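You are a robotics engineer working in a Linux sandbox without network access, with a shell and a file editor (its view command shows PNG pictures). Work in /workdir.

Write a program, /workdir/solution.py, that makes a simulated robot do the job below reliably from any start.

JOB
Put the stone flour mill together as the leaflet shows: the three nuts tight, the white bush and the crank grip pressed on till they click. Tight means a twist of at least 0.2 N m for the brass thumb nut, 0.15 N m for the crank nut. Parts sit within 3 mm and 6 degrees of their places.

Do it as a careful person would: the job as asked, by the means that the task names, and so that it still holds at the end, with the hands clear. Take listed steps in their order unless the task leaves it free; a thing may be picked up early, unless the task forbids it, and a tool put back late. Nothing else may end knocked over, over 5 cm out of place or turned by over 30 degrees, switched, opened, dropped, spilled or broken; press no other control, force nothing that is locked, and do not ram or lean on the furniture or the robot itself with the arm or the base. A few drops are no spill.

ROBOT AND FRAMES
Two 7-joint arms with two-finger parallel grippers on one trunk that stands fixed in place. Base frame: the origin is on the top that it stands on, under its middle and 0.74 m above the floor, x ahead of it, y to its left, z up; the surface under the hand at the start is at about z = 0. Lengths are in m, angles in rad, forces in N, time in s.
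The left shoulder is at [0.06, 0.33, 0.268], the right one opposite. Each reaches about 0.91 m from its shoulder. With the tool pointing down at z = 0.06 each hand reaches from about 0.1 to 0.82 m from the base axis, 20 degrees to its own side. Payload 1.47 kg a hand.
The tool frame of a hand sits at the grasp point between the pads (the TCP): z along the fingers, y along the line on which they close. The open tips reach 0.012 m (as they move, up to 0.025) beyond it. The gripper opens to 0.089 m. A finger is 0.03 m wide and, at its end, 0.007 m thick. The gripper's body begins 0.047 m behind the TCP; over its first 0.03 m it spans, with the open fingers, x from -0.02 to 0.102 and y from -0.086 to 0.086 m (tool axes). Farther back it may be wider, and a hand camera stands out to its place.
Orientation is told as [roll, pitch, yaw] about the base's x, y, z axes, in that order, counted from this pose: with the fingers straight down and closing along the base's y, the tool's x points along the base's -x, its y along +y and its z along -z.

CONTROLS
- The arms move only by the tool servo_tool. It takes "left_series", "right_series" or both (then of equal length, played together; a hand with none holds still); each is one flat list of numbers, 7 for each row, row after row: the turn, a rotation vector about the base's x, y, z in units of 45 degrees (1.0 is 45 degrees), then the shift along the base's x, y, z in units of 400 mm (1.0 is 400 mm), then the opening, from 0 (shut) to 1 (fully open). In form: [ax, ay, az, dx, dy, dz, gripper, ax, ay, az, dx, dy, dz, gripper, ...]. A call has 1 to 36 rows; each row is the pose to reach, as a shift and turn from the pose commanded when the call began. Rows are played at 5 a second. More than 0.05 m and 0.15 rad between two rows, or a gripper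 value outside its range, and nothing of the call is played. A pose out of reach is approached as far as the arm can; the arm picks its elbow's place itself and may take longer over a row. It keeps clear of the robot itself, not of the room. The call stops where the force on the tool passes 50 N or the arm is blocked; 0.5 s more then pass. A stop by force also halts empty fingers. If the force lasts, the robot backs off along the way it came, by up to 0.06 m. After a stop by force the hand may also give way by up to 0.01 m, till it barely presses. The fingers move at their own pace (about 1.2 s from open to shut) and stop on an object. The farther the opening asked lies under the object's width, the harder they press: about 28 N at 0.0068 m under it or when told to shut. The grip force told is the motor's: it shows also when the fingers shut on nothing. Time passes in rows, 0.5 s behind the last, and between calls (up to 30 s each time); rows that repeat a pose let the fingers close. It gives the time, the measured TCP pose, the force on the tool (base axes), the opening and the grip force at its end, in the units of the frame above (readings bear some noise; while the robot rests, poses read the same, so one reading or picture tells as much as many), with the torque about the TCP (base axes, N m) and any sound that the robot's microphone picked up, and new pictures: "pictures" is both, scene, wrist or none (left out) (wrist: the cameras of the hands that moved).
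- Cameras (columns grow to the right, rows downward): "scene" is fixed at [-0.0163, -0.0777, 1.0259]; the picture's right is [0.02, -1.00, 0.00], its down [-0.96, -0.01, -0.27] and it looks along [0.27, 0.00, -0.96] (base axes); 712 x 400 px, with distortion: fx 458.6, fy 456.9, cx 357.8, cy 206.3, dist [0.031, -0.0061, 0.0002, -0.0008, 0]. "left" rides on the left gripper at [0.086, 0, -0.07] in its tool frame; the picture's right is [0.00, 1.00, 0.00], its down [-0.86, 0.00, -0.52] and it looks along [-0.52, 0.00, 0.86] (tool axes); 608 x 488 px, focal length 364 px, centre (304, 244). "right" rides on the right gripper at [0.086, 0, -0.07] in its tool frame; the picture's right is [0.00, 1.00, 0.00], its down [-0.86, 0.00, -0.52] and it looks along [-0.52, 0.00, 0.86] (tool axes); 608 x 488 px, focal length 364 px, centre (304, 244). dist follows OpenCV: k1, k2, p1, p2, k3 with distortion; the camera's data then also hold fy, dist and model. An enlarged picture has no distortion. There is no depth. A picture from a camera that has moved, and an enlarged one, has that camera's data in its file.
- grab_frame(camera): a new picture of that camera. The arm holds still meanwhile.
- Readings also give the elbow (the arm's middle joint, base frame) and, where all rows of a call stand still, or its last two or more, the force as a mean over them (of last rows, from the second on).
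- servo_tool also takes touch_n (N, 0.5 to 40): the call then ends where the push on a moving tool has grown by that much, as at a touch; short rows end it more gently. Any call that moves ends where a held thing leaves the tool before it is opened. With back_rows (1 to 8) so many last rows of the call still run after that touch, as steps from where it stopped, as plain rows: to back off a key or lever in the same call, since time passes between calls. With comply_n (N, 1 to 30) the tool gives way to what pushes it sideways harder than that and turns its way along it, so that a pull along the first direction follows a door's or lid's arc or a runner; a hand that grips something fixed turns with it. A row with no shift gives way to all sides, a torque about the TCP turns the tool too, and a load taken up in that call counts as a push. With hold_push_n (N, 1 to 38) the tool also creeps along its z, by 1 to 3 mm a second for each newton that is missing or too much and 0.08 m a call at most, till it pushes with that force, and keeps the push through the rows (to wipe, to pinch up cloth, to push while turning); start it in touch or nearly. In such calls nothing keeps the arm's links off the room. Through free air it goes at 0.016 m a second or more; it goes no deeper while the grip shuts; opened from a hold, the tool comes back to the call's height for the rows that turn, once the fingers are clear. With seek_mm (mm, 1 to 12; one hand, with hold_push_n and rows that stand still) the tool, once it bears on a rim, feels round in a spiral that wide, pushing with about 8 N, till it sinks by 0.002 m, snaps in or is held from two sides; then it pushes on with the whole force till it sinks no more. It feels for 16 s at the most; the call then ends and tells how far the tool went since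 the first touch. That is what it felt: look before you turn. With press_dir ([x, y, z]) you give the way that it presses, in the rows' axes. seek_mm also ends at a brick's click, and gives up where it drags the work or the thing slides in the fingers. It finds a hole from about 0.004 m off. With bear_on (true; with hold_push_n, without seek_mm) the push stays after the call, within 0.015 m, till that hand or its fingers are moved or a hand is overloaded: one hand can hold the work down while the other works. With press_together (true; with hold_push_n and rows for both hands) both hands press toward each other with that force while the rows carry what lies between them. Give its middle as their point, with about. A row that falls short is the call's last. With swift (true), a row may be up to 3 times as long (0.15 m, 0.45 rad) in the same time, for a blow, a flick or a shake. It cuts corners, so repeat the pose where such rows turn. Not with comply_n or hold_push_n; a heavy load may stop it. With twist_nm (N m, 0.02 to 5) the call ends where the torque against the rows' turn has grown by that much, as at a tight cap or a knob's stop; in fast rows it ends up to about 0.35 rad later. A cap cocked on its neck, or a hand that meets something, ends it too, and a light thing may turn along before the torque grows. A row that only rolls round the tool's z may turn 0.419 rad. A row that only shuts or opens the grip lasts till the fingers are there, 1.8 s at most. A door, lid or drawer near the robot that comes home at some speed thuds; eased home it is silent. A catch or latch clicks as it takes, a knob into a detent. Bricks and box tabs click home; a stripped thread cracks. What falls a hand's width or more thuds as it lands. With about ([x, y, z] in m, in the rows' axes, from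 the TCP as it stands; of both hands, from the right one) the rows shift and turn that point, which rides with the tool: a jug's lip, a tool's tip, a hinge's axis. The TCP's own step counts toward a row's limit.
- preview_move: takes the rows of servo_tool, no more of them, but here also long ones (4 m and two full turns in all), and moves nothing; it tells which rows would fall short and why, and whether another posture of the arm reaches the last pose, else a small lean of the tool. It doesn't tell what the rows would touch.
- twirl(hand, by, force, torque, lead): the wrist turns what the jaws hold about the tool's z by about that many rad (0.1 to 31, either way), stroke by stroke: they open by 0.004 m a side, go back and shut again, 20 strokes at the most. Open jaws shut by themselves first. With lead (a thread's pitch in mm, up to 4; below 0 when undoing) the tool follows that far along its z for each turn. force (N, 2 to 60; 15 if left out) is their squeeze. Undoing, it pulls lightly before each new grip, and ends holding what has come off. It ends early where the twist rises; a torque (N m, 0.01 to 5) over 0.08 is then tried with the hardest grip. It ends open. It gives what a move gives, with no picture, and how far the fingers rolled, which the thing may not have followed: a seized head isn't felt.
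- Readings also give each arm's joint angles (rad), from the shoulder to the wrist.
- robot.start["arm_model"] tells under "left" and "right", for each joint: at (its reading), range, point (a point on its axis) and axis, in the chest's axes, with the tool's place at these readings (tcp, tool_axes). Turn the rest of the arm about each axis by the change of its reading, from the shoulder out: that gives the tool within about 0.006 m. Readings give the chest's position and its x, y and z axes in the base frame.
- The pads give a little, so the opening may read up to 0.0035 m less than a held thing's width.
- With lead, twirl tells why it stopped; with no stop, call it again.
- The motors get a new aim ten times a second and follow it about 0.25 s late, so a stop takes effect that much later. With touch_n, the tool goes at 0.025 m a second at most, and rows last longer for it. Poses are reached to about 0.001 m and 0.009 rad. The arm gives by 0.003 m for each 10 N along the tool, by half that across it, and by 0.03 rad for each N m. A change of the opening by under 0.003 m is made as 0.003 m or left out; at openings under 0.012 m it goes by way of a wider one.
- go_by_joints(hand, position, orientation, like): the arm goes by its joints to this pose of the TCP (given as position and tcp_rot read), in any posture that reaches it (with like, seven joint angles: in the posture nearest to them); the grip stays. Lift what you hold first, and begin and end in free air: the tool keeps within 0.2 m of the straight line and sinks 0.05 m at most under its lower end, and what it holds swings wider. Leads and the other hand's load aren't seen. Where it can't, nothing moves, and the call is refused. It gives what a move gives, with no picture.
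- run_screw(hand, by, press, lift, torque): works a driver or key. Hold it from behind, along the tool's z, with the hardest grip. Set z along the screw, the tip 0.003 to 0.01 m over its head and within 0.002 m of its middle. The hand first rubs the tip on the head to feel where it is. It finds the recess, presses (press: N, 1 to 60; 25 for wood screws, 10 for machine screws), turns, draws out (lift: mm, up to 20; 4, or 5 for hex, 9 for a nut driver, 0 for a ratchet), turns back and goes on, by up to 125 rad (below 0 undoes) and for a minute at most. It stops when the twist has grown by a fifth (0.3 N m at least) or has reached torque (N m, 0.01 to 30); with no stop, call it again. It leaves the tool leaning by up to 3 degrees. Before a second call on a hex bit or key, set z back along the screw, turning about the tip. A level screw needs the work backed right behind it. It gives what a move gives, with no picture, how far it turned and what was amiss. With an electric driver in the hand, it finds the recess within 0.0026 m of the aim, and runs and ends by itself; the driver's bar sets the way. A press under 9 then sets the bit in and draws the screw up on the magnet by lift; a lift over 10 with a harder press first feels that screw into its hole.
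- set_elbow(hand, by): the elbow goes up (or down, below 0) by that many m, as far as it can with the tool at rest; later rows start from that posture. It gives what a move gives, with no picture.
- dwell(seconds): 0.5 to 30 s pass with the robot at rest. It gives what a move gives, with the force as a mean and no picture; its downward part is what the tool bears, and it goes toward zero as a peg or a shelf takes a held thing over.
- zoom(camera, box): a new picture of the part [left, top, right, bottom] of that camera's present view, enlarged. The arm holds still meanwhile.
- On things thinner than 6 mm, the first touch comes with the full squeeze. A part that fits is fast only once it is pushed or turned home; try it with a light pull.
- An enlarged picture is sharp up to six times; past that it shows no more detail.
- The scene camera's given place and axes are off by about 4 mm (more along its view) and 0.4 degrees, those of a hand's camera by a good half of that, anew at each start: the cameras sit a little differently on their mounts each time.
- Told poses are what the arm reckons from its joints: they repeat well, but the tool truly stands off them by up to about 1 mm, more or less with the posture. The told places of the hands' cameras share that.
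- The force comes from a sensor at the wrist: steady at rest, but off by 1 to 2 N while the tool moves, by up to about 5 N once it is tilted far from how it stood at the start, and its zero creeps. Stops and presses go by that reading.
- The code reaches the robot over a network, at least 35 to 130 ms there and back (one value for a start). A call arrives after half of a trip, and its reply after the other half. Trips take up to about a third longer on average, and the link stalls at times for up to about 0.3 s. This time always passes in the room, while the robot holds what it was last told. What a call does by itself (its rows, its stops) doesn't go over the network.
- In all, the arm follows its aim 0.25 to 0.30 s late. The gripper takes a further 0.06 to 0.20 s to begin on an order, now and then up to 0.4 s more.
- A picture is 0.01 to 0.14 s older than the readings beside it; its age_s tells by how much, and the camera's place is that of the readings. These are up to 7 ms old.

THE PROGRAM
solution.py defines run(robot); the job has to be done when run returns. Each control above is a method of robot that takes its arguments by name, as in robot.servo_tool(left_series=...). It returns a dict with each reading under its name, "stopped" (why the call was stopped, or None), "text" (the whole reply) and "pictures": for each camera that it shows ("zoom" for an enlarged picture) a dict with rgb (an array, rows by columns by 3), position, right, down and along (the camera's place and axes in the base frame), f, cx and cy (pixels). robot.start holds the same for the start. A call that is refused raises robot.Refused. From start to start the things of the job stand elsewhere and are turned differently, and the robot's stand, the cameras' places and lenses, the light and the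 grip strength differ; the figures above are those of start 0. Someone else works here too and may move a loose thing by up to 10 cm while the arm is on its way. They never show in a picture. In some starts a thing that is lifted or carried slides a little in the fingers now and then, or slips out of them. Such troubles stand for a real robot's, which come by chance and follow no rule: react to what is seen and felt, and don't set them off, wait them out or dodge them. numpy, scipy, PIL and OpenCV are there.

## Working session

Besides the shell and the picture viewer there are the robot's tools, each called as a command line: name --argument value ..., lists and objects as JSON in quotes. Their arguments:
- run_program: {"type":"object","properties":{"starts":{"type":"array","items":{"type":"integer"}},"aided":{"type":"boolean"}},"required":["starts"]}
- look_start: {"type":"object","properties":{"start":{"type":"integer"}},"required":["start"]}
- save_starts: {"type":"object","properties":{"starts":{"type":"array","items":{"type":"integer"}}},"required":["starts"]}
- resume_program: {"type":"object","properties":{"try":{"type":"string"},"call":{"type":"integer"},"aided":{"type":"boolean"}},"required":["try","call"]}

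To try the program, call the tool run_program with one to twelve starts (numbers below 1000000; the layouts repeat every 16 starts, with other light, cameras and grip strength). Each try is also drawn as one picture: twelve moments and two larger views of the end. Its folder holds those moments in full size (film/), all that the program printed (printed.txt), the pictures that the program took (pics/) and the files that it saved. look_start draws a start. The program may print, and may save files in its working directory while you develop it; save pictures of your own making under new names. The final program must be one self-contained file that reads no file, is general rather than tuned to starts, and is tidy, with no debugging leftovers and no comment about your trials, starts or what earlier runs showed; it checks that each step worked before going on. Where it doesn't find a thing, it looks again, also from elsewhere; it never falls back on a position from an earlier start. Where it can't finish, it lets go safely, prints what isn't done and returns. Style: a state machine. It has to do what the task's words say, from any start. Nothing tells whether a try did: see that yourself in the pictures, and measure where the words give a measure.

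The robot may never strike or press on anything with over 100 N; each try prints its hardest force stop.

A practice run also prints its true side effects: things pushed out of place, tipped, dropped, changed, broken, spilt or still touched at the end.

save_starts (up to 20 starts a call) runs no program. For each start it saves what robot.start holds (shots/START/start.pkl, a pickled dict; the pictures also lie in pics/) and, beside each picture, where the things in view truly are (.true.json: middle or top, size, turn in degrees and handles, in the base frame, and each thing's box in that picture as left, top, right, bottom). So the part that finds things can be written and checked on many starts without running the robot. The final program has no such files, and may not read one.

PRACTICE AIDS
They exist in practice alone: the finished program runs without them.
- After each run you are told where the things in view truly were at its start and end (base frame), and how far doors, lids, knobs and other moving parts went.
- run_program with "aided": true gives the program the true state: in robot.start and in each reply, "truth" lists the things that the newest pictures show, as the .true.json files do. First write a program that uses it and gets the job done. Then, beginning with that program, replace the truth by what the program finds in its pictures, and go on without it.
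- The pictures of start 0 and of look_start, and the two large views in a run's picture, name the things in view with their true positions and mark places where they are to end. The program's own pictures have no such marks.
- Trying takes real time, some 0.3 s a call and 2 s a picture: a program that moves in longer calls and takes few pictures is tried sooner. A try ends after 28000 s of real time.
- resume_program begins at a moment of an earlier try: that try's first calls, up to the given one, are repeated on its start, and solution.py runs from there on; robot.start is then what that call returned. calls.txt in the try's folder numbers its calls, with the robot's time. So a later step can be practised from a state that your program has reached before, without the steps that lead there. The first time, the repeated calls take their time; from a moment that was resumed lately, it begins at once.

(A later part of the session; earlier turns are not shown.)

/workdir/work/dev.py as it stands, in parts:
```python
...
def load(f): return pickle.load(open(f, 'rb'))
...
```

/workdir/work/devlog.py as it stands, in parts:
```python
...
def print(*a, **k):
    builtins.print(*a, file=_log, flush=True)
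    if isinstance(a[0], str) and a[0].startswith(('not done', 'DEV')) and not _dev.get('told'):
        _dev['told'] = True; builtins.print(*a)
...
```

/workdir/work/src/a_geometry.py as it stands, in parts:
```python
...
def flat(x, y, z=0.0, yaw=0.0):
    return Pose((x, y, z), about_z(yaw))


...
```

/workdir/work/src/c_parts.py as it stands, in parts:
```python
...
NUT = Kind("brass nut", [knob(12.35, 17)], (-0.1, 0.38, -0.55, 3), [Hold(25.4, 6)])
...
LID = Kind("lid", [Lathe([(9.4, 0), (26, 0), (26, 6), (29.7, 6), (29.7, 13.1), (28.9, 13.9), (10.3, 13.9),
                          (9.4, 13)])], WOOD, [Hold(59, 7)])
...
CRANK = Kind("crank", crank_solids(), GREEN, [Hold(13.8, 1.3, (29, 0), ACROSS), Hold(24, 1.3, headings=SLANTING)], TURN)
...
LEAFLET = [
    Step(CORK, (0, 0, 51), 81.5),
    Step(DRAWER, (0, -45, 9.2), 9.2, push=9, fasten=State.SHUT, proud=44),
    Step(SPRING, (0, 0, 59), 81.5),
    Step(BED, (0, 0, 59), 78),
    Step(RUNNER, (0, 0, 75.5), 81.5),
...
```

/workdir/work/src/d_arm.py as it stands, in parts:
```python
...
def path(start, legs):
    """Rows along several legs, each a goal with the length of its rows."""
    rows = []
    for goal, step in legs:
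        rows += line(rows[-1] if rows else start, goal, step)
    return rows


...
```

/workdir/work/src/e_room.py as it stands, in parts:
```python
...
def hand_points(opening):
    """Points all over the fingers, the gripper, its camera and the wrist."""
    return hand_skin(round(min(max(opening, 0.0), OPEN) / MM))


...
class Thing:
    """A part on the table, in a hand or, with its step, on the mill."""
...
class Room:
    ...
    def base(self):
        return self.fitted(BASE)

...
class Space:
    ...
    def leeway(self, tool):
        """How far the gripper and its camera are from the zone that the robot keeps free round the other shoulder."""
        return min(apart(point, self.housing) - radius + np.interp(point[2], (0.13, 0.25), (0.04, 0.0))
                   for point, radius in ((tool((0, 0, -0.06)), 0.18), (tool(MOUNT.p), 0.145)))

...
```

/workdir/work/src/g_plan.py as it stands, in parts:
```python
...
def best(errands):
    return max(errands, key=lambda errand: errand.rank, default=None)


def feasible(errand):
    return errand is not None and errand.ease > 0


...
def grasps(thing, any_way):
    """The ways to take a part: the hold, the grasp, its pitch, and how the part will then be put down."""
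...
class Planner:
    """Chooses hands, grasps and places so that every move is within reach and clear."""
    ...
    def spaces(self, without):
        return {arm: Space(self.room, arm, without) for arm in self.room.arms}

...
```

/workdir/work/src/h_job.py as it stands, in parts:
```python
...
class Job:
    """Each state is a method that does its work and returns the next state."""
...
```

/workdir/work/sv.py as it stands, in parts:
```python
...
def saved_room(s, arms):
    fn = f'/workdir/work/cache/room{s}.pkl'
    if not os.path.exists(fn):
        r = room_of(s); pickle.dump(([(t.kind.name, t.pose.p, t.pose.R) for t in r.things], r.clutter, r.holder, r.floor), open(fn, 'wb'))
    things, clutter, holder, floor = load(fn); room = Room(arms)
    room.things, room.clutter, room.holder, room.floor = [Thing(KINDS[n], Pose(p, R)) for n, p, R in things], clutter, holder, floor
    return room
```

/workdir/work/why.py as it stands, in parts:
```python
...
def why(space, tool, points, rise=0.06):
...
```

```bash
cd /workdir/work; sed -n 286,320p src/g_plan.py; cat src/z_run.py; sed -n 1,22p devlog.py; cat fake.py dev.py
```

```text
                ease = min(space.ease(tool, points, 0.0), space.ease(tool.advanced(-STAND_OFF), points))
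                choices.append((ease - 0.05 * abs(slant), arm, tool, None))
        choices.sort(key=lambda choice: -choice[0])
        if nut:
            hold, few = CRANK_NUT.holds[0], choices[:4]
            spot = np.append(crank.p[:2], LEAFLET[-2].at[2]) + hold.spot
            partners = [self.over(spot, hold, without, [self.room.other(arm)], tool) for _, arm, tool, _ in few]
            choices = [(min(choice[0], ease), *choice[1:3], tool) for choice, (ease, _, tool) in zip(few, partners)]
        return max(choices, key=lambda choice: choice[0])

    def workable(self, site, least):
        """Whether the steps that need the most room have this much ease, with the base at a site
        and loose parts gone."""
        trial = Room(self.room.arms)
        trial.clutter = self.room.fixed
        trial.things = [Thing(BASE, site), *(thing for thing in self.room.loose if thing not in self.room.movable)]
        planner = Planner(trial)
        spaces = planner.spaces(())

        def eases(step):
            thing, hold = Thing(step.kind, trial.seat(step, BASE)), step.kind.holds[0]
            if step.kind is NUT:
                return [planner.over(thing.pose(hold.spot), hold, ())[0]]
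            if step.kind is DRAWER and planner.at_knob(Thing(DRAWER, sagging(thing.pose)))[0] <= least:
                return []
            if step.kind is CRANK:
                return (planner.clamp(goal, CRANK.height)[0] for goal in spins(thing.pose, SIXTH))
            return (self.placing(space, Errand(thing, arm, hold, grasp, Pose(), 1, 0), thing.pose, step)
                    for arm, space in spaces.items() for _, grasp, _, _ in grasps(thing, False))

        return all(any(ease > least for ease in eases(step))
                   for step in LEAFLET if step.kind in (DRAWER, BRIDGE, NUT, CRANK))

    def better_site(self):
        """A workable site for the base, as near as may be to where it stands, with few parts in the way."""


def run(robot):
    Job(robot).run()
# ---- development harness: overlays, call counting, checkpoints
import os, glob, pickle, time, sys
np.set_printoptions(precision=2, suppress=True, linewidth=200)
os.makedirs('fits', exist_ok=True); os.makedirs('states', exist_ok=True)
_T0, _LIMIT, _SURVEYS = time.time(), 5400, 10
import builtins
_log = open('log.txt', 'a')
def print(*a, **k):
    builtins.print(*a, file=_log, flush=True)
    if isinstance(a[0], str) and a[0].startswith(('not done', 'DEV')) and not _dev.get('told'):
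        _dev['told'] = True; builtins.print(*a)
_dev = dict(n=0, calls=0, t=0.0, key=None)
def snap(view, tag, solids=None, pose=None, bodies=(), guess=None):
    im = view.rgb[:, :, ::-1].copy()
    if solids is not None:
        step = max(0.7e-3, 4 * view.grain(pose.p))
        for u, v in contour(solids, pose, view, step, bodies)[1]:
            im[int(round(v)), int(round(u))] = im[int(round(v)), int(round(u)) - 1] = (0, 0, 255)
    _dev['n'] += 1
    name = '%03d_%s' % (_dev['n'], tag.replace(' ', '_'))
    cv2.putText(im, name, (4, 18), 0, 0.6, (0, 255, 255), 2)
    cv2.imwrite('fits/%s.jpg' % name, im, [cv2.IMWRITE_JPEG_QUALITY, 93])
from sv import *
class Kin:
    """Kinematic stand-in: plays rows perfectly."""
    class Refused(Exception): pass
    def __init__(self, s):
        self.start = start(s); self.state = dict(self.start); self.t = 0.0; self.calls = 0
        self.arms = {side: Arm(self, side) for side in SIDES}; self.widths = None; self.log = []
    def put(self, side, pose, width=None, joints=None):
        a = self.arms[side]; j, reach = a.posture(pose)
        if joints is not None: j = np.array(joints)
        elif abs(self.state[side + '_joint angles'][2]) > 0.01:
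            j0 = np.array(self.state[side + '_joint angles'])
            def miss(q): t = a.frames(q)[0]; return np.r_[t.p - pose.p, turn_of(t.R @ pose.R.T), 0.003 * (q - j0)]
            j = least_squares(miss, j0).x
        if joints is None and np.abs(j - self.state[side + '_joint angles'])[6] > 6: print('      ?? wind jump')
        if reach < 0 or abs(j[6]) > 3.0: print('      ?? limit', side, pose.p, j, reach)
        self.state[side + '_position'] = pose.p; self.state[side + '_tcp_rot'] = Rotation.from_matrix(pose.R @ DOWN).as_euler('xyz')
        self.state[side + '_joint angles'] = j
        if width is not None: self.state[side + '_gripper_width'] = width
    def reply(self, **more):
        self.calls += 1
        return {**self.state, 't': self.t, 'stopped': None, **more}
    def servo_tool(self, left_series=None, right_series=None, **o):
        side = 'left' if left_series else 'right'; rows = np.reshape(left_series or right_series, (-1, 7))
        pose = tool_of(self.state, side); last = rows[-1]
        prev = np.zeros(7)
        for r in rows:
            assert np.linalg.norm(r[3:6] - prev[3:6]) * 0.4 <= 0.0501, 'long row'
            prev = r
        self.t += 0.2 * len(rows) + 0.7; assert len(rows) <= 36
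        self.put(side, Pose(pose.p + 0.4 * last[3:6], turned(last[:3] * math.pi / 4) @ pose.R), max(last[6] * OPEN, self.widths or 0))
        return self.reply()
    def go_by_joints(self, hand, position, orientation, like):
        self.t += 1 + 1.0 * np.abs(np.array(like) - self.state[hand + '_joint angles']).max()
        self.put(hand, Pose(position, Rotation.from_euler('xyz', orientation).as_matrix() @ DOWN), joints=like)
        return self.reply()
    def grab_frame(self, camera): return self.reply(pictures=self.start['pictures'])
    def dwell(self, seconds): return self.reply()
import glob, pickle, json, os, time
_src = os.path.join(os.path.dirname(os.path.abspath(__file__)), 'src')
for _f in sorted(glob.glob(_src + '/*.py')):
    exec(compile(open(_f).read(), _f, 'exec'))
np.set_printoptions(precision=3, suppress=True, linewidth=170)
def load(f): return pickle.load(open(f, 'rb'))
def start(s): return load(f'/workdir/shots/{s}/start.pkl')
def tool_of(r, side): return Pose(r[side + '_position'], Rotation.from_euler('xyz', r[side + '_tcp_rot']).as_matrix() @ np.diag([-1., 1, -1]))
def draw(view, solids, pose, bodies=(), im=None, colour=(0, 0, 255), step=0.7e-3, up=1, gamma=1.0):
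    if im is None:
        im = view.rgb[:, :, ::-1].copy()
        if gamma != 1: im = (255 * (im / 255.) ** gamma).astype(np.uint8)
        im = cv2.resize(im, None, fx=up, fy=up, interpolation=cv2.INTER_CUBIC)
    for u, v in (contour(solids, pose, view, step, bodies)[1] + 0.5) * up - 0.5:
        im[int(round(v)), int(round(u))] = colour
        if up > 1: im[int(round(v)), int(round(u)) - 1] = colour
    return im
def sheet(ims, cols, fn='/workdir/work/m.png', size=None):
    size = size or ims[0].shape[1::-1]
    ims = [cv2.resize(i, size, interpolation=cv2.INTER_AREA) for i in ims]
    ims += [np.zeros_like(ims[0])] * (-len(ims) % cols)
    cv2.imwrite(fn, np.vstack([np.hstack(ims[i:i + cols]) for i in range(0, len(ims), cols)]))
def pic_view(path):
    j = json.load(open(path + '.json')); j['rgb'] = cv2.imread(path + '.png')[:, :, ::-1]
    return told_view(j)
def told_view(j):
    R = np.array([j['right'], j['down'], j['along']], float).T
    u, _, vt = np.linalg.svd(R)
    return View(j, Pose(j['position'], u @ vt))
```

```bash
cd /workdir/work; python3 sm.py 035; tail -5 /workdir/runs/035_start79/printed.txt; ls /workdir/runs/035_start79
```

```text
== 035_start72
  c496 t894 f160 washer: it stuck 13 mm over its seat
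  c626 t1154 f197 crank grip: it stuck 13 mm over its seat
  end LEAVE t 1222 real 2832
== 035_start73
  c55 t107 f007 drawer: the spring is not where it was
  c515 t931 f150 !! call 519 servo_tool {'stopped in row 3 (left hand)': 'the held thing left the tool; the commanded pose is now the measured one'}
  c515 t931 f150 washer: could not pick it up: it did not come along
  c521 t939 f150 washer: the washer is not where it was
  end LEAVE t 1316 real 2785
== 035_start74
  c187 t350 f054 casing: the casing is not where it was
  c630 t1213 f179 crank grip: it stuck 13 mm over its seat
  end LEAVE t 1283 real 2768
== 035_start75
  c433 t869 f136 lid: the lid is not where it was
  c659 t1260 f198 crank grip: it stuck 13 mm over its seat
  c666 t1270 f201 crank grip: it stuck 11 mm over its seat
  c673 t1278 f204 crank grip: it stuck 13 mm over its seat
  c696 t1310 f212 crank grip: it stuck 4 mm over its seat
  c712 t1331 f218 crank grip: it stuck 3 mm over its seat
  c733 t1360 f226 crank grip: it stuck 12 mm over its seat
  c747 t1375 f232 crank grip: it stuck 13 mm over its seat
  c772 t1412 f241 crank grip: could not squeeze the grip home: the jaws closed to 46 mm
  c790 t1453 f241 not done: the crank grip is not made fast
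  end LEAVE t 1453 real 3120
== 035_start76
  c355 t697 f109 lid: the lid is not where it was
  c401 t774 f112 !! call 403 go_by_joints {'heard': 'thud', 'stopped (right hand)': 'the held thing left the tool; the commanded pose is now the measured one'}
  c401 t774 f112 lid: could not bring it over the mill and measure both: the right hand did not get there
  c404 t779 f112 lid: the lid is not where it was
  c439 t833 f112 lid: found no way to bring it
  c538 t987 f112 not done: the lid is not fitted
  end LEAVE t 987 real 1653
== 035_start77
  c42 t91 f001 cork pad: the cork pad is not where it was
  c99 t176 f010 !! call 103 servo_tool {'stopped in row 3 (right hand)': 'the held thing left the tool; the commanded pose is now the measured one'}
  c99 t176 f010 drawer: could not pick it up: it did not come along
  c105 t183 f010 drawer: the brass nut is not where it was
  c195 t330 f032 bed stone: could not look at a part from close by: the right hand did not get there
  c362 t644 f084 brass nut: found no way to bring it
  c497 t841 f084 not done: the brass nut is not fitted
  end LEAVE t 841 real 1330
== 035_start78
  c437 t803 f138 !! call 454 servo_tool {'stopped in row 1 (right hand)': 'the held thing left the tool; the commanded pose is now the measured one'}
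  c455 t825 f138 crank: found no way to bring it
  c590 t1025 f138 not done: the crank is not fitted
  end LEAVE t 1025 real 1827
== 035_start79
  c62 t117 f009 !! call 63 servo_tool {'stopped in row 1 (left hand)': 'the held thing left the tool; the commanded pose is now the measured one'}
  c62 t117 f009 drawer: could not put it on a free spot of the table: the left hand did not get there
  c64 t118 f009 drawer: the casing is not where it was
  c503 t904 f149 crank: it does not sit in its place
  c561 t978 f174 crank nut: could not turn a nut tight: the jaws closed to 0 mm
  c625 t1086 f174 not done: the crank nut is not made fast
  end LEAVE t 1086 real 1927
== 035_start80
  end LEAVE t 1202 real 2719
== 035_start81
  c60 t109 f009 !! call 61 servo_tool {'stopped in row 1 (right hand)': 'the held thing left the tool; the commanded pose is now the measured one'}
  c60 t109 f009 drawer: could not put it on a free spot of the table: the right hand did not get there
  c62 t111 f009 drawer: the brass nut is not where it was
  c317 t550 f096 !! call 321 servo_tool {'stopped in row 3 (left hand)': 'the held thing left the tool; the commanded pose is now the measured one'}
  c317 t550 f096 bridge: could not pick it up: it did not come along
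  c323 t558 f096 bridge: the bridge is not where it was
  end LEAVE t 1409 real 2976
== 035_start82
  c79 t141 f017 spring: could not pick it up: the jaws closed to 0 mm
  c85 t149 f018 spring: the spring is not where it was
  c239 t397 f068 !! call 242 servo_tool {'stopped in row 1 (left hand)': 'the held thing left the tool; the commanded pose is now the measured one'}
  c511 t904 f160 crank: it stuck 6 mm over its seat
  c554 t970 f175 washer: it stuck 13 mm over its seat
  end LEAVE t 1295 real 2899
== 035_start83
  end LEAVE t 1181 real 2743
not done: the crank nut is not made fast
calls.txt
film
film.png
fits
log.txt
pics
printed.txt
solution.py
states
```

```bash
cd /workdir/work; cat > dg.py <<'EOF'
from why import *
import sys, pickle
class _L(pickle.Unpickler):
    def persistent_load(self, key):
        if key == 'robot': return None
        return LEAFLET[int(key[5:])] if key.startswith('step:') else globals()[key[7:]]
def state_at(run, call):
    fs = sorted(glob.glob('/workdir/runs/%s*/states/*.pkl' % run), key=lambda f: float(os.path.basename(f).split('_')[0]))
    for f in fs:
        job, calls, n = _L(open(f, 'rb')).load()
        if calls >= call: return job
def show(job, thing, n=8):
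    sp = job.planner.spaces((thing,)); print('thing', thing.kind.name, thing.middle, 'axis', thing.pose.R[:, 2], 'base', job.room.base.pose.p)
    picks = job.planner.picks(thing, sp, True)
    print(len(picks), 'picks', sum(p.ease > 0 for p in picks), 'feasible')
    for p in picks[:n]:
        t = thing.pose @ p.grasp
        print('  ', p.arm.side, 'lean %.2f ease %.2f' % (math.pi - t.lean, p.ease), 'rest %.2f' % p.rest.lean, 'leeway %.3f' % sp[p.arm].leeway(t), why(sp[p.arm], t, hand_points(p.hold.opening)))
if __name__ == '__main__':
    for run, call, kind in (('035_start76', 439, LID), ('035_start77', 362, NUT), ('035_start78', 455, CRANK)):
        job = state_at(run, call)
        for thing in job.room.loose:
            if thing.kind is kind: show(job, thing)
EOF
python3 dg.py
```

```text
thing lid [ 0.326 -0.219  0.007] axis [-0.  0. -1.] base [ 0.324 -0.07  -0.   ]
48 picks 0 feasible
   left lean 0.90 ease -0.18 rest 1.57 leeway 0.084 hand(pt [  9. -86. -57.] col [ 0.32 -0.07] top 0.11)=-1.11 wristr=-0.18
   right lean 0.90 ease -0.15 rest 1.57 leeway 0.506 q7=-0.15 q7^=0.04
   right lean 0.90 ease -0.15 rest 1.57 leeway 0.403 hand(pt [ -38.  -30. -120.] col [ 0.32 -0.07] top 0.11)=-2.72 q7=-0.15
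   right lean 0.90 ease -0.16 rest 1.57 leeway 0.402 hand(pt [ -19.  -52. -100.] col [ 0.32 -0.07] top 0.11)=-2.67 q7=-0.16
   right lean 0.90 ease -0.16 rest 1.57 leeway 0.506 q7=-0.16 q7^=0.11
   right lean 0.90 ease -0.18 rest 1.57 leeway 0.505 q7=-0.18 q7^=-0.04
   right lean 0.90 ease -0.18 rest 1.57 leeway 0.407 hand(pt [ -56.    0. -118.] col [ 0.32 -0.07] top 0.11)=-2.45 links(pt [ 0.3  -0.06  0.23] col [ 0.32 -0.07] top 0.20)=-1.57
   right lean 0.90 ease -0.20 rest 1.57 leeway 0.406 hand(pt [-19. -86. -89.] col [ 0.32 -0.07] top 0.11)=-2.71 q7=-0.20
thing brass nut [0.087 0.067 0.009] axis [ 0. -0. -1.] base [ 0.297  0.095 -0.   ]
48 picks 0 feasible
   right lean 0.90 ease -0.02 rest 1.57 leeway 0.099 hand(pt [ -46.  -46. -188.] col [0.3  0.09] top 0.11)=-0.42 q7=-0.02
   right lean 0.90 ease -0.05 rest 1.57 leeway 0.168 hand(pt [ 19. -70. -47.] col [-0.02  0.  ] top 0.12)=-1.38 q7=-0.05
   left lean 0.90 ease -0.19 rest 1.57 leeway 0.261 hand(pt [ -46.  -15. -188.] col [0.3  0.09] top 0.11)=-0.42 q7=-0.19
   left lean 0.90 ease -0.19 rest 1.57 leeway 0.261 hand(pt [ -19.   70. -100.] col [-0.03  0.  ] top 1.00)=-2.87 links(pt [-0.07  0.09  0.24] col [-0.03  0.  ] top 1.00)=-0.35
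   left lean 0.90 ease -0.19 rest 1.57 leeway 0.245 hand(pt [ -38.   30. -120.] col [-0.03  0.  ] top 1.00)=-3.65 links(pt [-0.07  0.05  0.24] col [-0.03  0.  ] top 1.00)=-3.28
   left lean 0.90 ease -0.20 rest 1.57 leeway 0.277 hand(pt [ -46.  -46. -188.] col [0.3  0.09] top 0.11)=-0.42 q7=-0.20
   left lean 0.90 ease -0.22 rest 1.57 leeway 0.246 hand(pt [ -46.   15. -188.] col [0.3  0.09] top 0.11)=-0.42 q7=-0.22
   right lean 0.90 ease -0.11 rest 1.57 leeway 0.159 hand(pt [  8. -34.  -3.] col [-0.02  0.  ] top 0.12)=-0.11 q7=0.05
thing crank [ 0.156 -0.398  0.013] axis [-0. -0.  1.] base [ 0.35  -0.088  0.   ]
60 picks 0 feasible
   right lean 0.40 ease -0.71 rest 0.00 leeway 0.545 q4=-0.71 q7=-0.07
   right lean 0.40 ease -0.73 rest 0.00 leeway 0.582 q4=-0.73 q4^=-0.04
   right lean 0.40 ease -0.89 rest 0.00 leeway 0.546 q4=-0.89 hand(pt [ 19.  70. -47.] col [ 0.06 -0.33] top 0.34)=-0.39
   right lean 0.40 ease -0.91 rest 0.00 leeway 0.542 q4=-0.91 hand(pt [-19. -70. -47.] col [ 0.06 -0.33] top 0.34)=-0.42
   right lean 0.40 ease -1.25 rest 0.00 leeway 0.574 q4=-1.25 hand(pt [ 19. -65. -44.] col [ 0.06 -0.33] top 0.34)=-0.98
   right lean 0.40 ease -1.26 rest 0.00 leeway 0.608 q4=-1.26 hand(pt [-19.  65. -44.] col [ 0.06 -0.33] top 0.34)=-1.00
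   left lean 0.20 ease -1.58 rest 0.00 leeway -0.041 links(pt [ 0.13 -0.31  0.28] col [ 0.06 -0.33] top 0.34)=-4.19 hand(pt [  46.   46. -272.] col [ 0.07 -0.46] top 0.63)=-2.92
   left lean 0.00 ease -1.74 rest 0.00 leeway -0.045 links(pt [ 0.15 -0.31  0.27] col [ 0.06 -0.33] top 0.34)=-2.99 hand(pt [ -19.  -65. -100.] col [ 0.06 -0.39] top 0.63)=-2.63
```

```bash
cd /workdir/work; grep -n "crank  " ../runs/035_start78/log.txt | head; grep -n "errand" ../runs/035_start78/log.txt | cut -c1-150 | head -40; python3 - <<'EOF'
import json,glob
for s in (14,):
    for f in sorted(glob.glob('/workdir/shots/%d/pics/*scene*.true.json'%s)):
        for t in json.load(open(f)) if isinstance(json.load(open(f)),list) else json.load(open(f)).get('things',[]):
            if 'crank' in str(t.get('name')): print(t)
EOF
cat sv.py
```

```text
18:    thing crank        [ 155.74 -397.82   12.65] yaw -105 lean 0.00
433:    thing crank        [ 155.74 -397.82   12.65] yaw -105 lean 0.00
442:    thing crank        [ 155.74 -397.82   12.65] yaw -105 lean 0.00
451:    thing crank        [ 155.74 -397.82   12.65] yaw -105 lean 0.00
460:    thing crank        [ 155.74 -397.82   12.65] yaw -105 lean 0.00
25:  errand cork pad right from [311.56 153.09   4.  ] to SEAT ease 1.16 w 47.2 lean 0.00 q7 -0.5 -0.5
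44:  errand hopper left from [ 209.18 -106.02   28.  ] to [ 280. -248.    0.] ease 1.17 w 59.8 lean 0.00 q7 0.2 1.2
56:  errand drawer right from [ 406.53 -311.96   16.3 ] to SEAT ease 1.06 w 57.8 lean 0.00 q7 0.2 -2.2
81:  errand spring right from [415.17 108.61   6.75] to SEAT ease 0.82 w 14.0 lean 0.00 q7 0.4 0.3
99:  errand bed stone right from [67.02 86.93  8.  ] to [152.  56.   0.] ease 0.43 w 48.0 lean 0.20 q7 0.6 0.8
111:  errand bed stone right from [151.4   56.48   8.  ] to SEAT ease 1.17 w 48.0 lean 0.00 q7 0.3 0.0
129:  errand runner stone right from [348.   262.47  10.  ] to SEAT ease 1.17 w 48.0 lean 0.00 q7 -1.8 -0.5
136:  errand runner stone right from [347.5 262.9  10. ] to SEAT ease 1.17 w 48.0 lean 0.00 q7 -1.5 -1.0
156:  errand pillar right from [ 369.21 -229.09   26.5 ] to SEAT ease 1.08 w 18.0 lean 0.00 q7 -0.7 -0.6
175:  errand pillar right from [169.51 -30.92  26.5 ] to SEAT ease 1.08 w 18.0 lean 0.00 q7 -0.9 -0.7
194:  errand casing left from [459.78 298.45  26.5 ] to SEAT ease 1.08 w 59.6 lean 0.00 q7 -1.0 -1.0
213:  errand bridge left from [574.64  64.11   3.75] to [536.  72.   0.] ease 1.16 w 59.0 lean 0.00 q7 1.5 0.6
225:  errand bridge left from [535.4   72.02   3.75] to SEAT ease 1.17 w 59.0 lean 0.00 q7 -0.0 -0.7
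243:  errand brass nut right from [ 301.95 -374.02    8.5 ] to SEAT ease 1.16 w 25.4 lean 0.00 q7 0.6 0.7
283:  errand brass nut right from [  91.91 -204.77    8.5 ] to [ 168. -168.    0.] ease 0.80 w 25.4 lean 0.40 q7 0.0 -0.1
295:  errand brass nut left from [ 167.57 -167.57    8.5 ] to SEAT ease 0.38 w 25.4 lean 0.00 q7 0.3 0.3
335:  errand hopper left from [ 280.13 -248.93   28.  ] to SEAT ease 1.17 w 59.8 lean 0.00 q7 -0.6 -0.7
354:  errand shaft left from [456.59 -10.44  62.85] to SEAT ease 1.16 w 14.0 lean 0.00 q7 -0.9 -0.4
374:  errand lid right from [ 336.92 -462.08    6.95] to SEAT ease 1.17 w 59.0 lean 0.00 q7 0.3 0.3
393:  errand bush right from [ 446.77 -116.7     7.95] to SEAT ease 0.66 w 26.8 lean 0.00 q7 1.3 1.1
{'name': 'mill crank', 'centre': [0.156, -0.398, 0.013], 'size': [0.092, 0.025, 0.026], 'yaw': -105.0, 'tilt': 0, 'foot_top_z': [0.0, 0.026], 'box': [251, 329, 270, 384]}
{'name': 'crank washer', 'centre': [0.377, 0.088, 0.003], 'size': [0.021, 0.021, 0.005], 'yaw': 59.0, 'tilt': 0, 'foot_top_z': [0.0, 0.005], 'box': [293, 186, 303, 191]}
from dev import *
from bundle import rundir
def mounts(s):
    fn = f'/workdir/work/cache/mounts{s}.pkl'
    if not os.path.exists(fn):
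        os.makedirs('/workdir/work/cache', exist_ok=True)
        pics = load(rundir(s) + '/survey.pkl')
        m = {side: camera_mount([p for p in pics if p['side'] == side]) for side in SIDES}
        pickle.dump({k: (v.p, v.R) for k, v in m.items()}, open(fn, 'wb'))
    return {k: Pose(*v) for k, v in load(fn).items()}
def survey_views(s):
    m = mounts(s)
    return [View(p, Pose(*p['tool']) @ m[p['side']], [(fingers(p['w']), Pose(*p['tool']))]) for p in load(rundir(s) + '/survey.pkl') if p['side'] != 'scene']
def truths(s):
    out = []
    for f in glob.glob(f'/workdir/shots/{s}/pics/*.true.json'):
        for t in json.load(open(f))['things']:
            if not any(t['name'] == o['name'] and t['centre'] == o['centre'] for o in out): out.append(t)
    return out
def survey_shots(s):
    vs = survey_views(s)
    greys = [table_grey(vs[k::2]) for k in (0, 1)]
    return [Shot(v, greys[i % 2]) for i, v in enumerate(vs)]
class FakeRobot:
    def __init__(self, s): self.start = start(s)
NAMES = {'mill base': BASE, 'flour drawer': DRAWER, 'cork pad': CORK, 'bed stone': BED, 'stone spring': SPRING, 'runner stone': RUNNER, 'stone casing': CASING, 'mill pillar': PILLAR, 'mill bridge': BRIDGE,
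         'grain hopper': HOPPER, 'hopper lid': LID, 'drive shaft': SHAFT, 'mill crank': CRANK, 'crank washer': WASHER, 'brass thumb nut': NUT, 'shaft bush': BUSH, 'crank nut': CRANK_NUT, 'crank grip': GRIP}
def survey_shots(s):
    vs = survey_views(s); rb = FakeRobot(s); arms = [Arm(rb, side) for side in SIDES]
    greys = [table_grey(vs[k::2]) for k in (0, 1)]
    out = []
    for i, v in enumerate(vs):
        links = [np.linspace(a.shoulder * (1, 1, 0), a.shoulder, 9) for a in arms]
        a = arms[i % 2]; links.append(a.frames(a.posture(v.bodies[0][1])[0])[1][:5])
        out.append(Shot(v, greys[i % 2], np.vstack(links)))
    return out
KINDS = {k.name: k for k in list(globals().values()) if isinstance(k, Kind)}
def room_of(s):
    rb = FakeRobot(s); room = Room([Arm(rb, side) for side in SIDES])
    room.things = [Thing(KINDS[n], Pose(p, R)) for n, p, R in load(f'/workdir/work/cache/found{s}.pkl')]
    map_room(room, survey_shots(s))
    return room
def plan_image(room, k=400, label=''):
    im = np.full((int(0.9 * k), int(1.7 * k), 3), 255, np.uint8)
    def px(p): p = np.asarray(p); return np.round(np.stack([(0.85 - p[..., 1]) * k, (0.85 - p[..., 0]) * k], -1)).astype(np.int32)
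    for x, y, c, s, a, b, r, top in room.fixed + [foot_of(arm) for arm in room.arms]:
        g = int(220 - 200 * min(top / 0.3, 1))
        if a: cv2.fillPoly(im, [px([(x + c * u - s * v, y + s * u + c * v) for u, v in ((a + r, b + r), (-a - r, b + r), (-a - r, -b - r), (a + r, -b - r))])], (g, g, g))
        else: cv2.circle(im, px((x, y)).tolist(), int(r * k), (g, g, g), -1)
    for t in room.things:
        for o in outlines(t.kind, t.pose, px): cv2.fillPoly(im, [o], (0, 160, 0) if t.kind is BASE else (0, 0, 220))
        cv2.putText(im, {'crank nut': 'CN', 'brass nut': 'N', 'crank grip': 'G'}.get(t.kind.name, t.kind.name[:3]), (px(t.middle) + (6, -4)).tolist(), 0, 0.35, (200, 0, 0), 1)
    cv2.putText(im, label, (5, im.shape[0] - 5), 0, 0.6, (0, 0, 0), 2)
    return im

def new_survey(s):
    """Shots of the second survey, per arm."""
    d = load(glob.glob(f'/workdir/runs/02[67]_start{s + 16}')[0] + '/survey.pkl')
    fn = f'/workdir/work/cache/mounts{s + 16}.pkl'
    if not os.path.exists(fn):
        m = {side: camera_mount([p for p, _, _ in d[side]]) for side in SIDES}
        pickle.dump({k: (v.p, v.R) for k, v in m.items()}, open(fn, 'wb'))
    m = {k: Pose(*v) for k, v in load(fn).items()}
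    out = []
    for side in SIDES:
        vs = [View(p, Pose(*t) @ m[side], [(fingers(OPEN), Pose(*t))]) for p, t, _ in d[side]]
        grey = table_grey(vs)
        out.append([Shot(v, grey, l) for v, (_, _, l) in zip(vs, d[side])])
    return out
def room_of(s):
    rb = FakeRobot(s); room = Room([Arm(rb, side) for side in SIDES]); albums = new_survey(s)
    for album, tilt in zip(albums, load(f'/workdir/work/cache/tilts{s}.pkl')):
        for shot in album: shot.view.pose = shot.view.pose @ Pose(*tilt)
    shots = sum(albums, [])
    room.add([Thing(KINDS[n], Pose(p, R)) for n, p, R in load(f'/workdir/work/cache/found{s}.pkl')], shots)
    map_room(room, shots)
    return room
def saved_room(s, arms):
    fn = f'/workdir/work/cache/room{s}.pkl'
    if not os.path.exists(fn):
        r = room_of(s); pickle.dump(([(t.kind.name, t.pose.p, t.pose.R) for t in r.things], r.clutter, r.holder, r.floor), open(fn, 'wb'))
    things, clutter, holder, floor = load(fn); room = Room(arms)
    room.things, room.clutter, room.holder, room.floor = [Thing(KINDS[n], Pose(p, R)) for n, p, R in things], clutter, holder, floor
    return room
```

```bash
cd /workdir/work; cat > t27.py <<'EOF'
from dg import *
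rb = Kin(14); job = Job(rb); room = saved_room(14, job.arms)
for t in room.things:
    if t.kind is CRANK: print(t.middle, math.degrees(t.pose.yaw))
print(job.arms[0].model['range'])
room.things = []; room.clutter = []; room.holder = []
pl = Planner(room)
for P in ((0, 0.2, -0.2, 0.4, -0.4), (0, 0.2, -0.2, 0.4, -0.4, 0.6, -0.6, 0.8)):
    PITCHES = P; grasps.__globals__['PITCHES'] = P
    print(P)
    sp = pl.spaces(())
    for x in np.arange(0.26, -0.05, -0.03):
        row = ''
        for y in np.arange(0, -0.62, -0.03):
            th = Thing(NUT, flat(x, y))
            e = best(pl.picks(th, {job.arms[1]: sp[job.arms[1]], job.arms[0]: sp[job.arms[0]]} if y > -0.2 else {job.arms[1]: sp[job.arms[1]]}, True))
            row += ' %4s' % ('%d' % round(10 * (math.pi - (th.pose @ e.grasp).lean)) if feasible(e) else '.')
        print('%.2f' % x, row, flush=True)
EOF
time python3 t27.py
```

```text
[ 0.154 -0.401  0.013] 75.10898995799394
[[-3.054  3.054]
 [-2.025  2.059]
 [-3.054  3.054]
 [-0.052  3.159]
 [-3.054  3.054]
 [-1.658  3.107]
 [-3.054  3.054]]
(0, 0.2, -0.2, 0.4, -0.4)
0.26     0    0    0    0    0    0    0    2    2    2    2    2    2    2    2    2    0    0    0    0    0
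0.23     0    0    0    0    0    0    0    2    4    4    4    4    4    4    4    2    2    0    0    0    0
0.20     0    0    0    0    0    0    2    4    4    4    4    4    4    4    4    4    2    2    0    0    0
0.17     0    0    0    0    0    2    2    4    4    4    4    4    4    4    4    4    4    2    2    0    0
0.14     2    2    0    0    0    2    4    4    4    .    .    .    .    .    4    4    4    2    2    0    0
0.11     4    4    4    0    2    2    4    4    .    .    .    .    .    .    .    4    4    4    2    0    0
0.08     .    .    4    4    2    4    4    4    .    .    .    .    .    .    .    4    4    4    2    0    0
0.05     .    .    .    4    2    4    4    4    .    .    .    .    .    .    .    4    4    4    2    2    0
0.02     .    .    .    2    2    4    4    4    .    .    .    .    .    .    .    4    4    4    2    0    0
-0.01     .    .    .    .    4    4    4    4    4    .    .    .    .    .    4    4    4    4    2    0    0
-0.04     .    .    .    4    4    2    4    4    4    4    .    .    .    4    4    4    4    2    2    0    0
(0, 0.2, -0.2, 0.4, -0.4, 0.6, -0.6, 0.8)
0.26     0    0    0    0    0    0    0    2    2    2    2    2    2    2    2    2    0    0    0    0    0
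0.23     0    0    0    0    0    0    0    2    4    4    4    4    4    4    4    2    2    0    0    0    0
0.20     0    0    0    0    0    0    2    4    4    4    4    4    4    4    4    4    2    2    0    0    0
0.17     0    0    0    0    0    2    2    4    4    6    6    6    6    6    4    4    4    2    2    0    0
0.14     2    2    0    0    0    2    4    4    6    6    .    .    .    6    6    4    4    2    2    0    0
0.11     6    4    4    0    2    2    4    6    6    .    .    .    .    .    6    6    4    4    2    0    0
0.08     .    .    4    6    2    4    4    6    6    .    .    .    .    .    6    6    4    4    2    0    0
0.05     .    .    .    4    2    4    4    6    .    .    .    .    .    .    6    6    4    4    2    2    0
0.02     .    .    .    2    2    4    4    6    6    .    .    .    .    .    6    6    4    4    2    0    0
-0.01     .    .    .    .    6    4    4    4    6    6    .    .    .    6    6    4    4    4    2    0    0
-0.04     .    .    .    6    4    2    4    4    6    6    6    6    6    6    6    4    4    2    2    0    0
real	0m40.447s
user	0m40.559s
sys	0m0.040s
```

```bash
cd /workdir/work; grep -n -B6 -A6 "did not get there" ../runs/035_start77/log.txt | cut -c1-260; grep -n -A3 "errand crank grip\|stuck" ../runs/035_start75/log.txt | cut -c1-170 | head -5; awk '/errand crank grip.*SEAT/{f=1} f' ../runs/035_start75/log.txt | cut -c1-150 | head -60
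```

```text
168-[call 195 t 330] 
169-CHOOSE  [call 195 t 330 real 467]
170-  errand bed stone right from [269.56 329.33   8.  ] to SEAT ease 0.56 w 48.0 lean 0.00 q7 -0.3 -0.3
171-LOCATE  [call 195 t 330 real 467]
172-    !! call 203 servo_tool {'right hand out of reach, approached as far as the arm can': 'row 3 (row 3: the arm would meet the other arm; short by 0.032 m and 0.0 rad)'}
173-    !! short right [-19.26 -78.13 249.8 ] [0.27 0.33 0.07] angle 0.00 [ 1.22  0.53  0.05  1.06 -0.02  1.56 -0.3 ]
174:bed stone: could not look at a part from close by: the right hand did not get there
175-RECOVER  [call 203 t 348 real 484]
176-[call 204 t 349] 
177-CHOOSE  [call 204 t 349 real 485]
178-  errand bed stone right from [269.56 329.33   8.  ] to SEAT ease 0.56 w 48.0 lean 0.00 q7 -0.8 -0.8
179-LOCATE  [call 204 t 349 real 485]
180-    fit 033 bed stone    d [0.99 0.78 0.  ] turn [ 0.  0. -0.] share 0.75 n 515
601:  errand crank grip left from [250.75 320.41  11.84] to [360. -56.   0.] ease 0.34 w 24.6 lean 0.60 q7 0.0 -2.6
602-LOCATE  [call 629 t 1212 real 2543]
603-    fit 187 crank grip   d [ 0.46 -0.06  0.  ] turn [ 0.  -0.  -0.3] share 0.75 n 362
604-    fit 188 crank grip   d [-0.9  -0.13  0.  ] turn [ 0.  -0.   0.4] share 0.31 n 424
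--
  errand crank grip left from [359.59 -55.97  18.75] to SEAT ease 1.17 w 24.6 lean 0.00 q7 0.6 0.5
LOCATE  [call 646 t 1246 real 2579]
    fit 193 crank grip   d [ 0.42 -0.67  0.  ] turn [-0. -0. -0.] share 0.66 n 365
GRASP  [call 650 t 1252 real 2584]
    fit 194 crank grip   d [ 0.21  0.03 -0.  ] turn [0. 0. 0.] share 0.71 n 363
    fit 195 crank grip   d [ 0.02 -0.   -0.02] turn [-0.  -0.4  0. ] share 0.73 n 361
    width 24.4 F [0.6 0.5 0. ] grip 28.2 off [ 0.25  0.02 -0.4 ]
ALIGN  [call 654 t 1258 real 2591]
    fit 196 crank grip   d [ 0.19  0.04 -0.18] turn [-0.1 -0.1 -0. ] share 0.68 n 363
    fit 197 base         d [ 0.09 -0.13  0.  ] turn [ 0.   0.  -0.1] share 0.83 n 314
    fit 198 crank        d [-1.3  -3.22  0.  ] turn [ 0.   0.  -3.3] share 0.53 n 232
INSERT  [call 659 t 1260 real 2598]
    -- [ 0.69 -0.09 12.3 ] F [ 0.7 -0.2  1.4] stopped in row 16  
    -- [-0.17 -0.66 12.4 ] F [ 0.6 -0.1  1.4] stopped in row 5 ( 
crank grip: it stuck 13 mm over its seat
    at [-36.72  63.6  216.2 ] seat [ 72.    0.  184.2] F [0.6 0.  0.6]
ALIGN  [call 662 t 1268 real 2618]
    fit 199 crank grip   d [ 0.24  0.03 -0.24] turn [-0.1 -0.  -0. ] share 0.68 n 363
    fit 200 base         d [-0.03 -0.76  0.  ] turn [ 0.   0.  -0.1] share 0.86 n 340
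    fit 201 crank        d [ 1.09  2.03 -0.  ] turn [ 0.   0.  -2.4] share 0.77 n 154
INSERT  [call 666 t 1270 real 2623]
    -- [-0.22  0.63 11.6 ] F [0.7 0.  1.2] stopped in row 16  
    -- [ 0.54 -0.71 10.9 ] F [ 0.7 -0.1  1.4] stopped in row 4 ( 
crank grip: it stuck 11 mm over its seat
    at [-36.62  62.66 216.6 ] seat [ 72.    0.  184.2] F [0.4 0.3 0.4]
ALIGN  [call 669 t 1277 real 2647]
    fit 202 crank grip   d [ 0.49  0.01 -0.31] turn [-0.   1.3 -0. ] share 0.67 n 364
    fit 203 base         d [-0.13 -0.14  0.  ] turn [0.  0.  0.1] share 0.82 n 337
    fit 204 crank        d [1.64 1.29 0.  ] turn [-0.  -0.  -2.3] share 0.68 n 133
INSERT  [call 673 t 1278 real 2651]
    -- [ 0.08  0.02 11.8 ] F [ 0.6 -0.3  1.3] stopped in row 14  
    -- [-0.55 -0.04 12.  ] F [ 0.8 -0.1  1.6] stopped in row 4 ( 
crank grip: it stuck 13 mm over its seat
    at [-37.33  62.61 216.9 ] seat [ 72.    0.  184.2] F [0.4 0.  0.6]
RECOVER  [call 676 t 1284 real 2668]
SET_DOWN  [call 677 t 1286 real 2670]
    fit 205 crank grip   d [ 0.24 -0.02 -0.04] turn [0.  1.2 0. ] share 0.69 n 363
    fit 206 crank grip   d [ 0.41 -0.82  0.  ] turn [ 0. -0.  0.] share 0.75 n 365
[call 683 t 1295] 
CHOOSE  [call 683 t 1295 real 2684]
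  errand crank grip left from [ 280.41 -232.82   18.75] to SEAT ease 0.88 w 24.6 lean 0.00 q7 2.2 1.5
LOCATE  [call 683 t 1295 real 2684]
    fit 207 crank grip   d [-0.47  0.05  0.  ] turn [ 0. -0. -0.] share 0.68 n 364
GRASP  [call 687 t 1301 real 2691]
    fit 208 crank grip   d [ 0.7   0.74 -0.  ] turn [ 0. -0.  0.] share 0.69 n 366
    fit 209 crank grip   d [-0.28  0.    0.42] turn [0.  0.3 0. ] share 0.70 n 367
    width 24.8 F [ 0.5 -0.1  0.6] grip 28.0 off [ 0.93 -0.07 -0.2 ]
ALIGN  [call 691 t 1307 real 2699]
    fit 210 crank grip   d [ 0.26  0.01 -0.26] turn [ 0.  -0.8 -0. ] share 0.72 n 365
    fit 211 base         d [ 0.28 -0.08  0.  ] turn [-0.  0. -0.] share 0.92 n 322
    fit 212 crank        d [-1.78 -2.09  0.  ] turn [0.  0.  2.9] share 0.77 n 235
INSERT  [call 696 t 1310 real 2708]
    -- [ 0.37  0.47 11.6 ] F [0.1 0.1 0.7] stopped in row 14  
    -- [ 0.26 -1.04  3.5 ] F [ 0.4 -0.3  1.4] stopped in row 9 ( 
    -- [-0.38  0.12  3.2 ] F [0.3 0.  1.2] stopped in row 4 ( 
crank grip: it stuck 4 mm over its seat
    at [-36.82  63.58 216.2 ] seat [ 72.    0.  184.2] F [ 0.  -0.1  0.5]
ALIGN  [call 700 t 1320 real 2751]
    fit 213 crank grip   d [ 0.72  0.1  -0.19] turn [-0.3  2.6 -0. ] share 0.69 n 369
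    fit 214 base         d [-0.41  0.94 -0.  ] turn [ 0.   0.  -0.2] share 0.94 n 319
```

```bash
cd /workdir/runs; for d in 035_* 032_*; do echo -n "$d: "; grep "^    clamp" $d/log.txt | awk '{printf "%s ", $0}' | sed 's/joints[^c]*//g; s/  */ /g' | cut -c1-200; echo; done; for d in 035_*; do grep "seat \[ 72" $d/log.txt | tail -1 | python3 -c "
import sys,re,math
for l in sys.stdin:
    v=[float(x) for x in re.findall(r'-?\d+\.?\d*',l)]; print('$d r %.1f z %.1f'%(math.hypot(v[0],v[1]),v[2]))"; done
```

```text
035_start72:  clamp left w 26.0 F [ 0.3 0.6 -1.7] grip 28.4 clamp left w 46.0 F [ 0.3 0.5 -3.9] grip 27.8 

035_start73:  clamp left w 26.1 F [-1.3 1.2 -1.6] grip 28.0 clamp left w 45.9 F [-1. 1.3 -3.6] grip 27.8 

035_start74:  clamp left w 25.8 F [-0.7 1.2 0.4] grip 26.0 clamp left w 46.0 F [-0.8 0.9 -1.4] grip 25.7 

035_start75:  clamp right w 25.9 F [ 0.3 -0.1 1.1] grip 28.4 

035_start76: 
035_start77: 
035_start78: 
035_start79: 
035_start80:  clamp left w 26.0 F [ 0.4 -0.5 -0.2] grip 27.7 clamp left w 46.0 F [-0.3 0. -1.7] grip 27.7 

035_start81:  clamp left w 26.0 F [-0.5 0.1 -0.5] grip 26.7 clamp left w 46.0 F [-0.3 -0.5 -2.1] grip 26.7 

035_start82:  clamp right w 25.6 F [-0.3 -0.7 -0.1] grip 27.9 clamp right w 46.0 F [ 0. -0.8 -2.2] grip 27.5 

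035_start83:  clamp left w 25.8 F [-1.1 0.9 -2.4] grip 28.3 clamp left w 46.0 F [-0.6 1.3 -4.3] grip 28.3 

032_start64: 
032_start65: 
032_start66: 
032_start67: 
032_start68:  clamp left w 26.1 F [-1.4 1. 0. ] grip 27.6 clamp left w 46.1 F [-0.7 0.9 -2. ] grip 27.8 

032_start69:  clamp left w 25.9 F [ 0.4 -2.9 1.8] grip 27.5 

032_start70: 
032_start71: 
035_start72 r 72.7 z 186.7
035_start73 r 71.8 z 186.7
035_start74 r 72.1 z 186.4
035_start75 r 74.6 z 186.5
035_start80 r 72.6 z 185.9
035_start81 r 72.4 z 186.0
035_start82 r 72.8 z 186.1
035_start83 r 71.7 z 186.5
```

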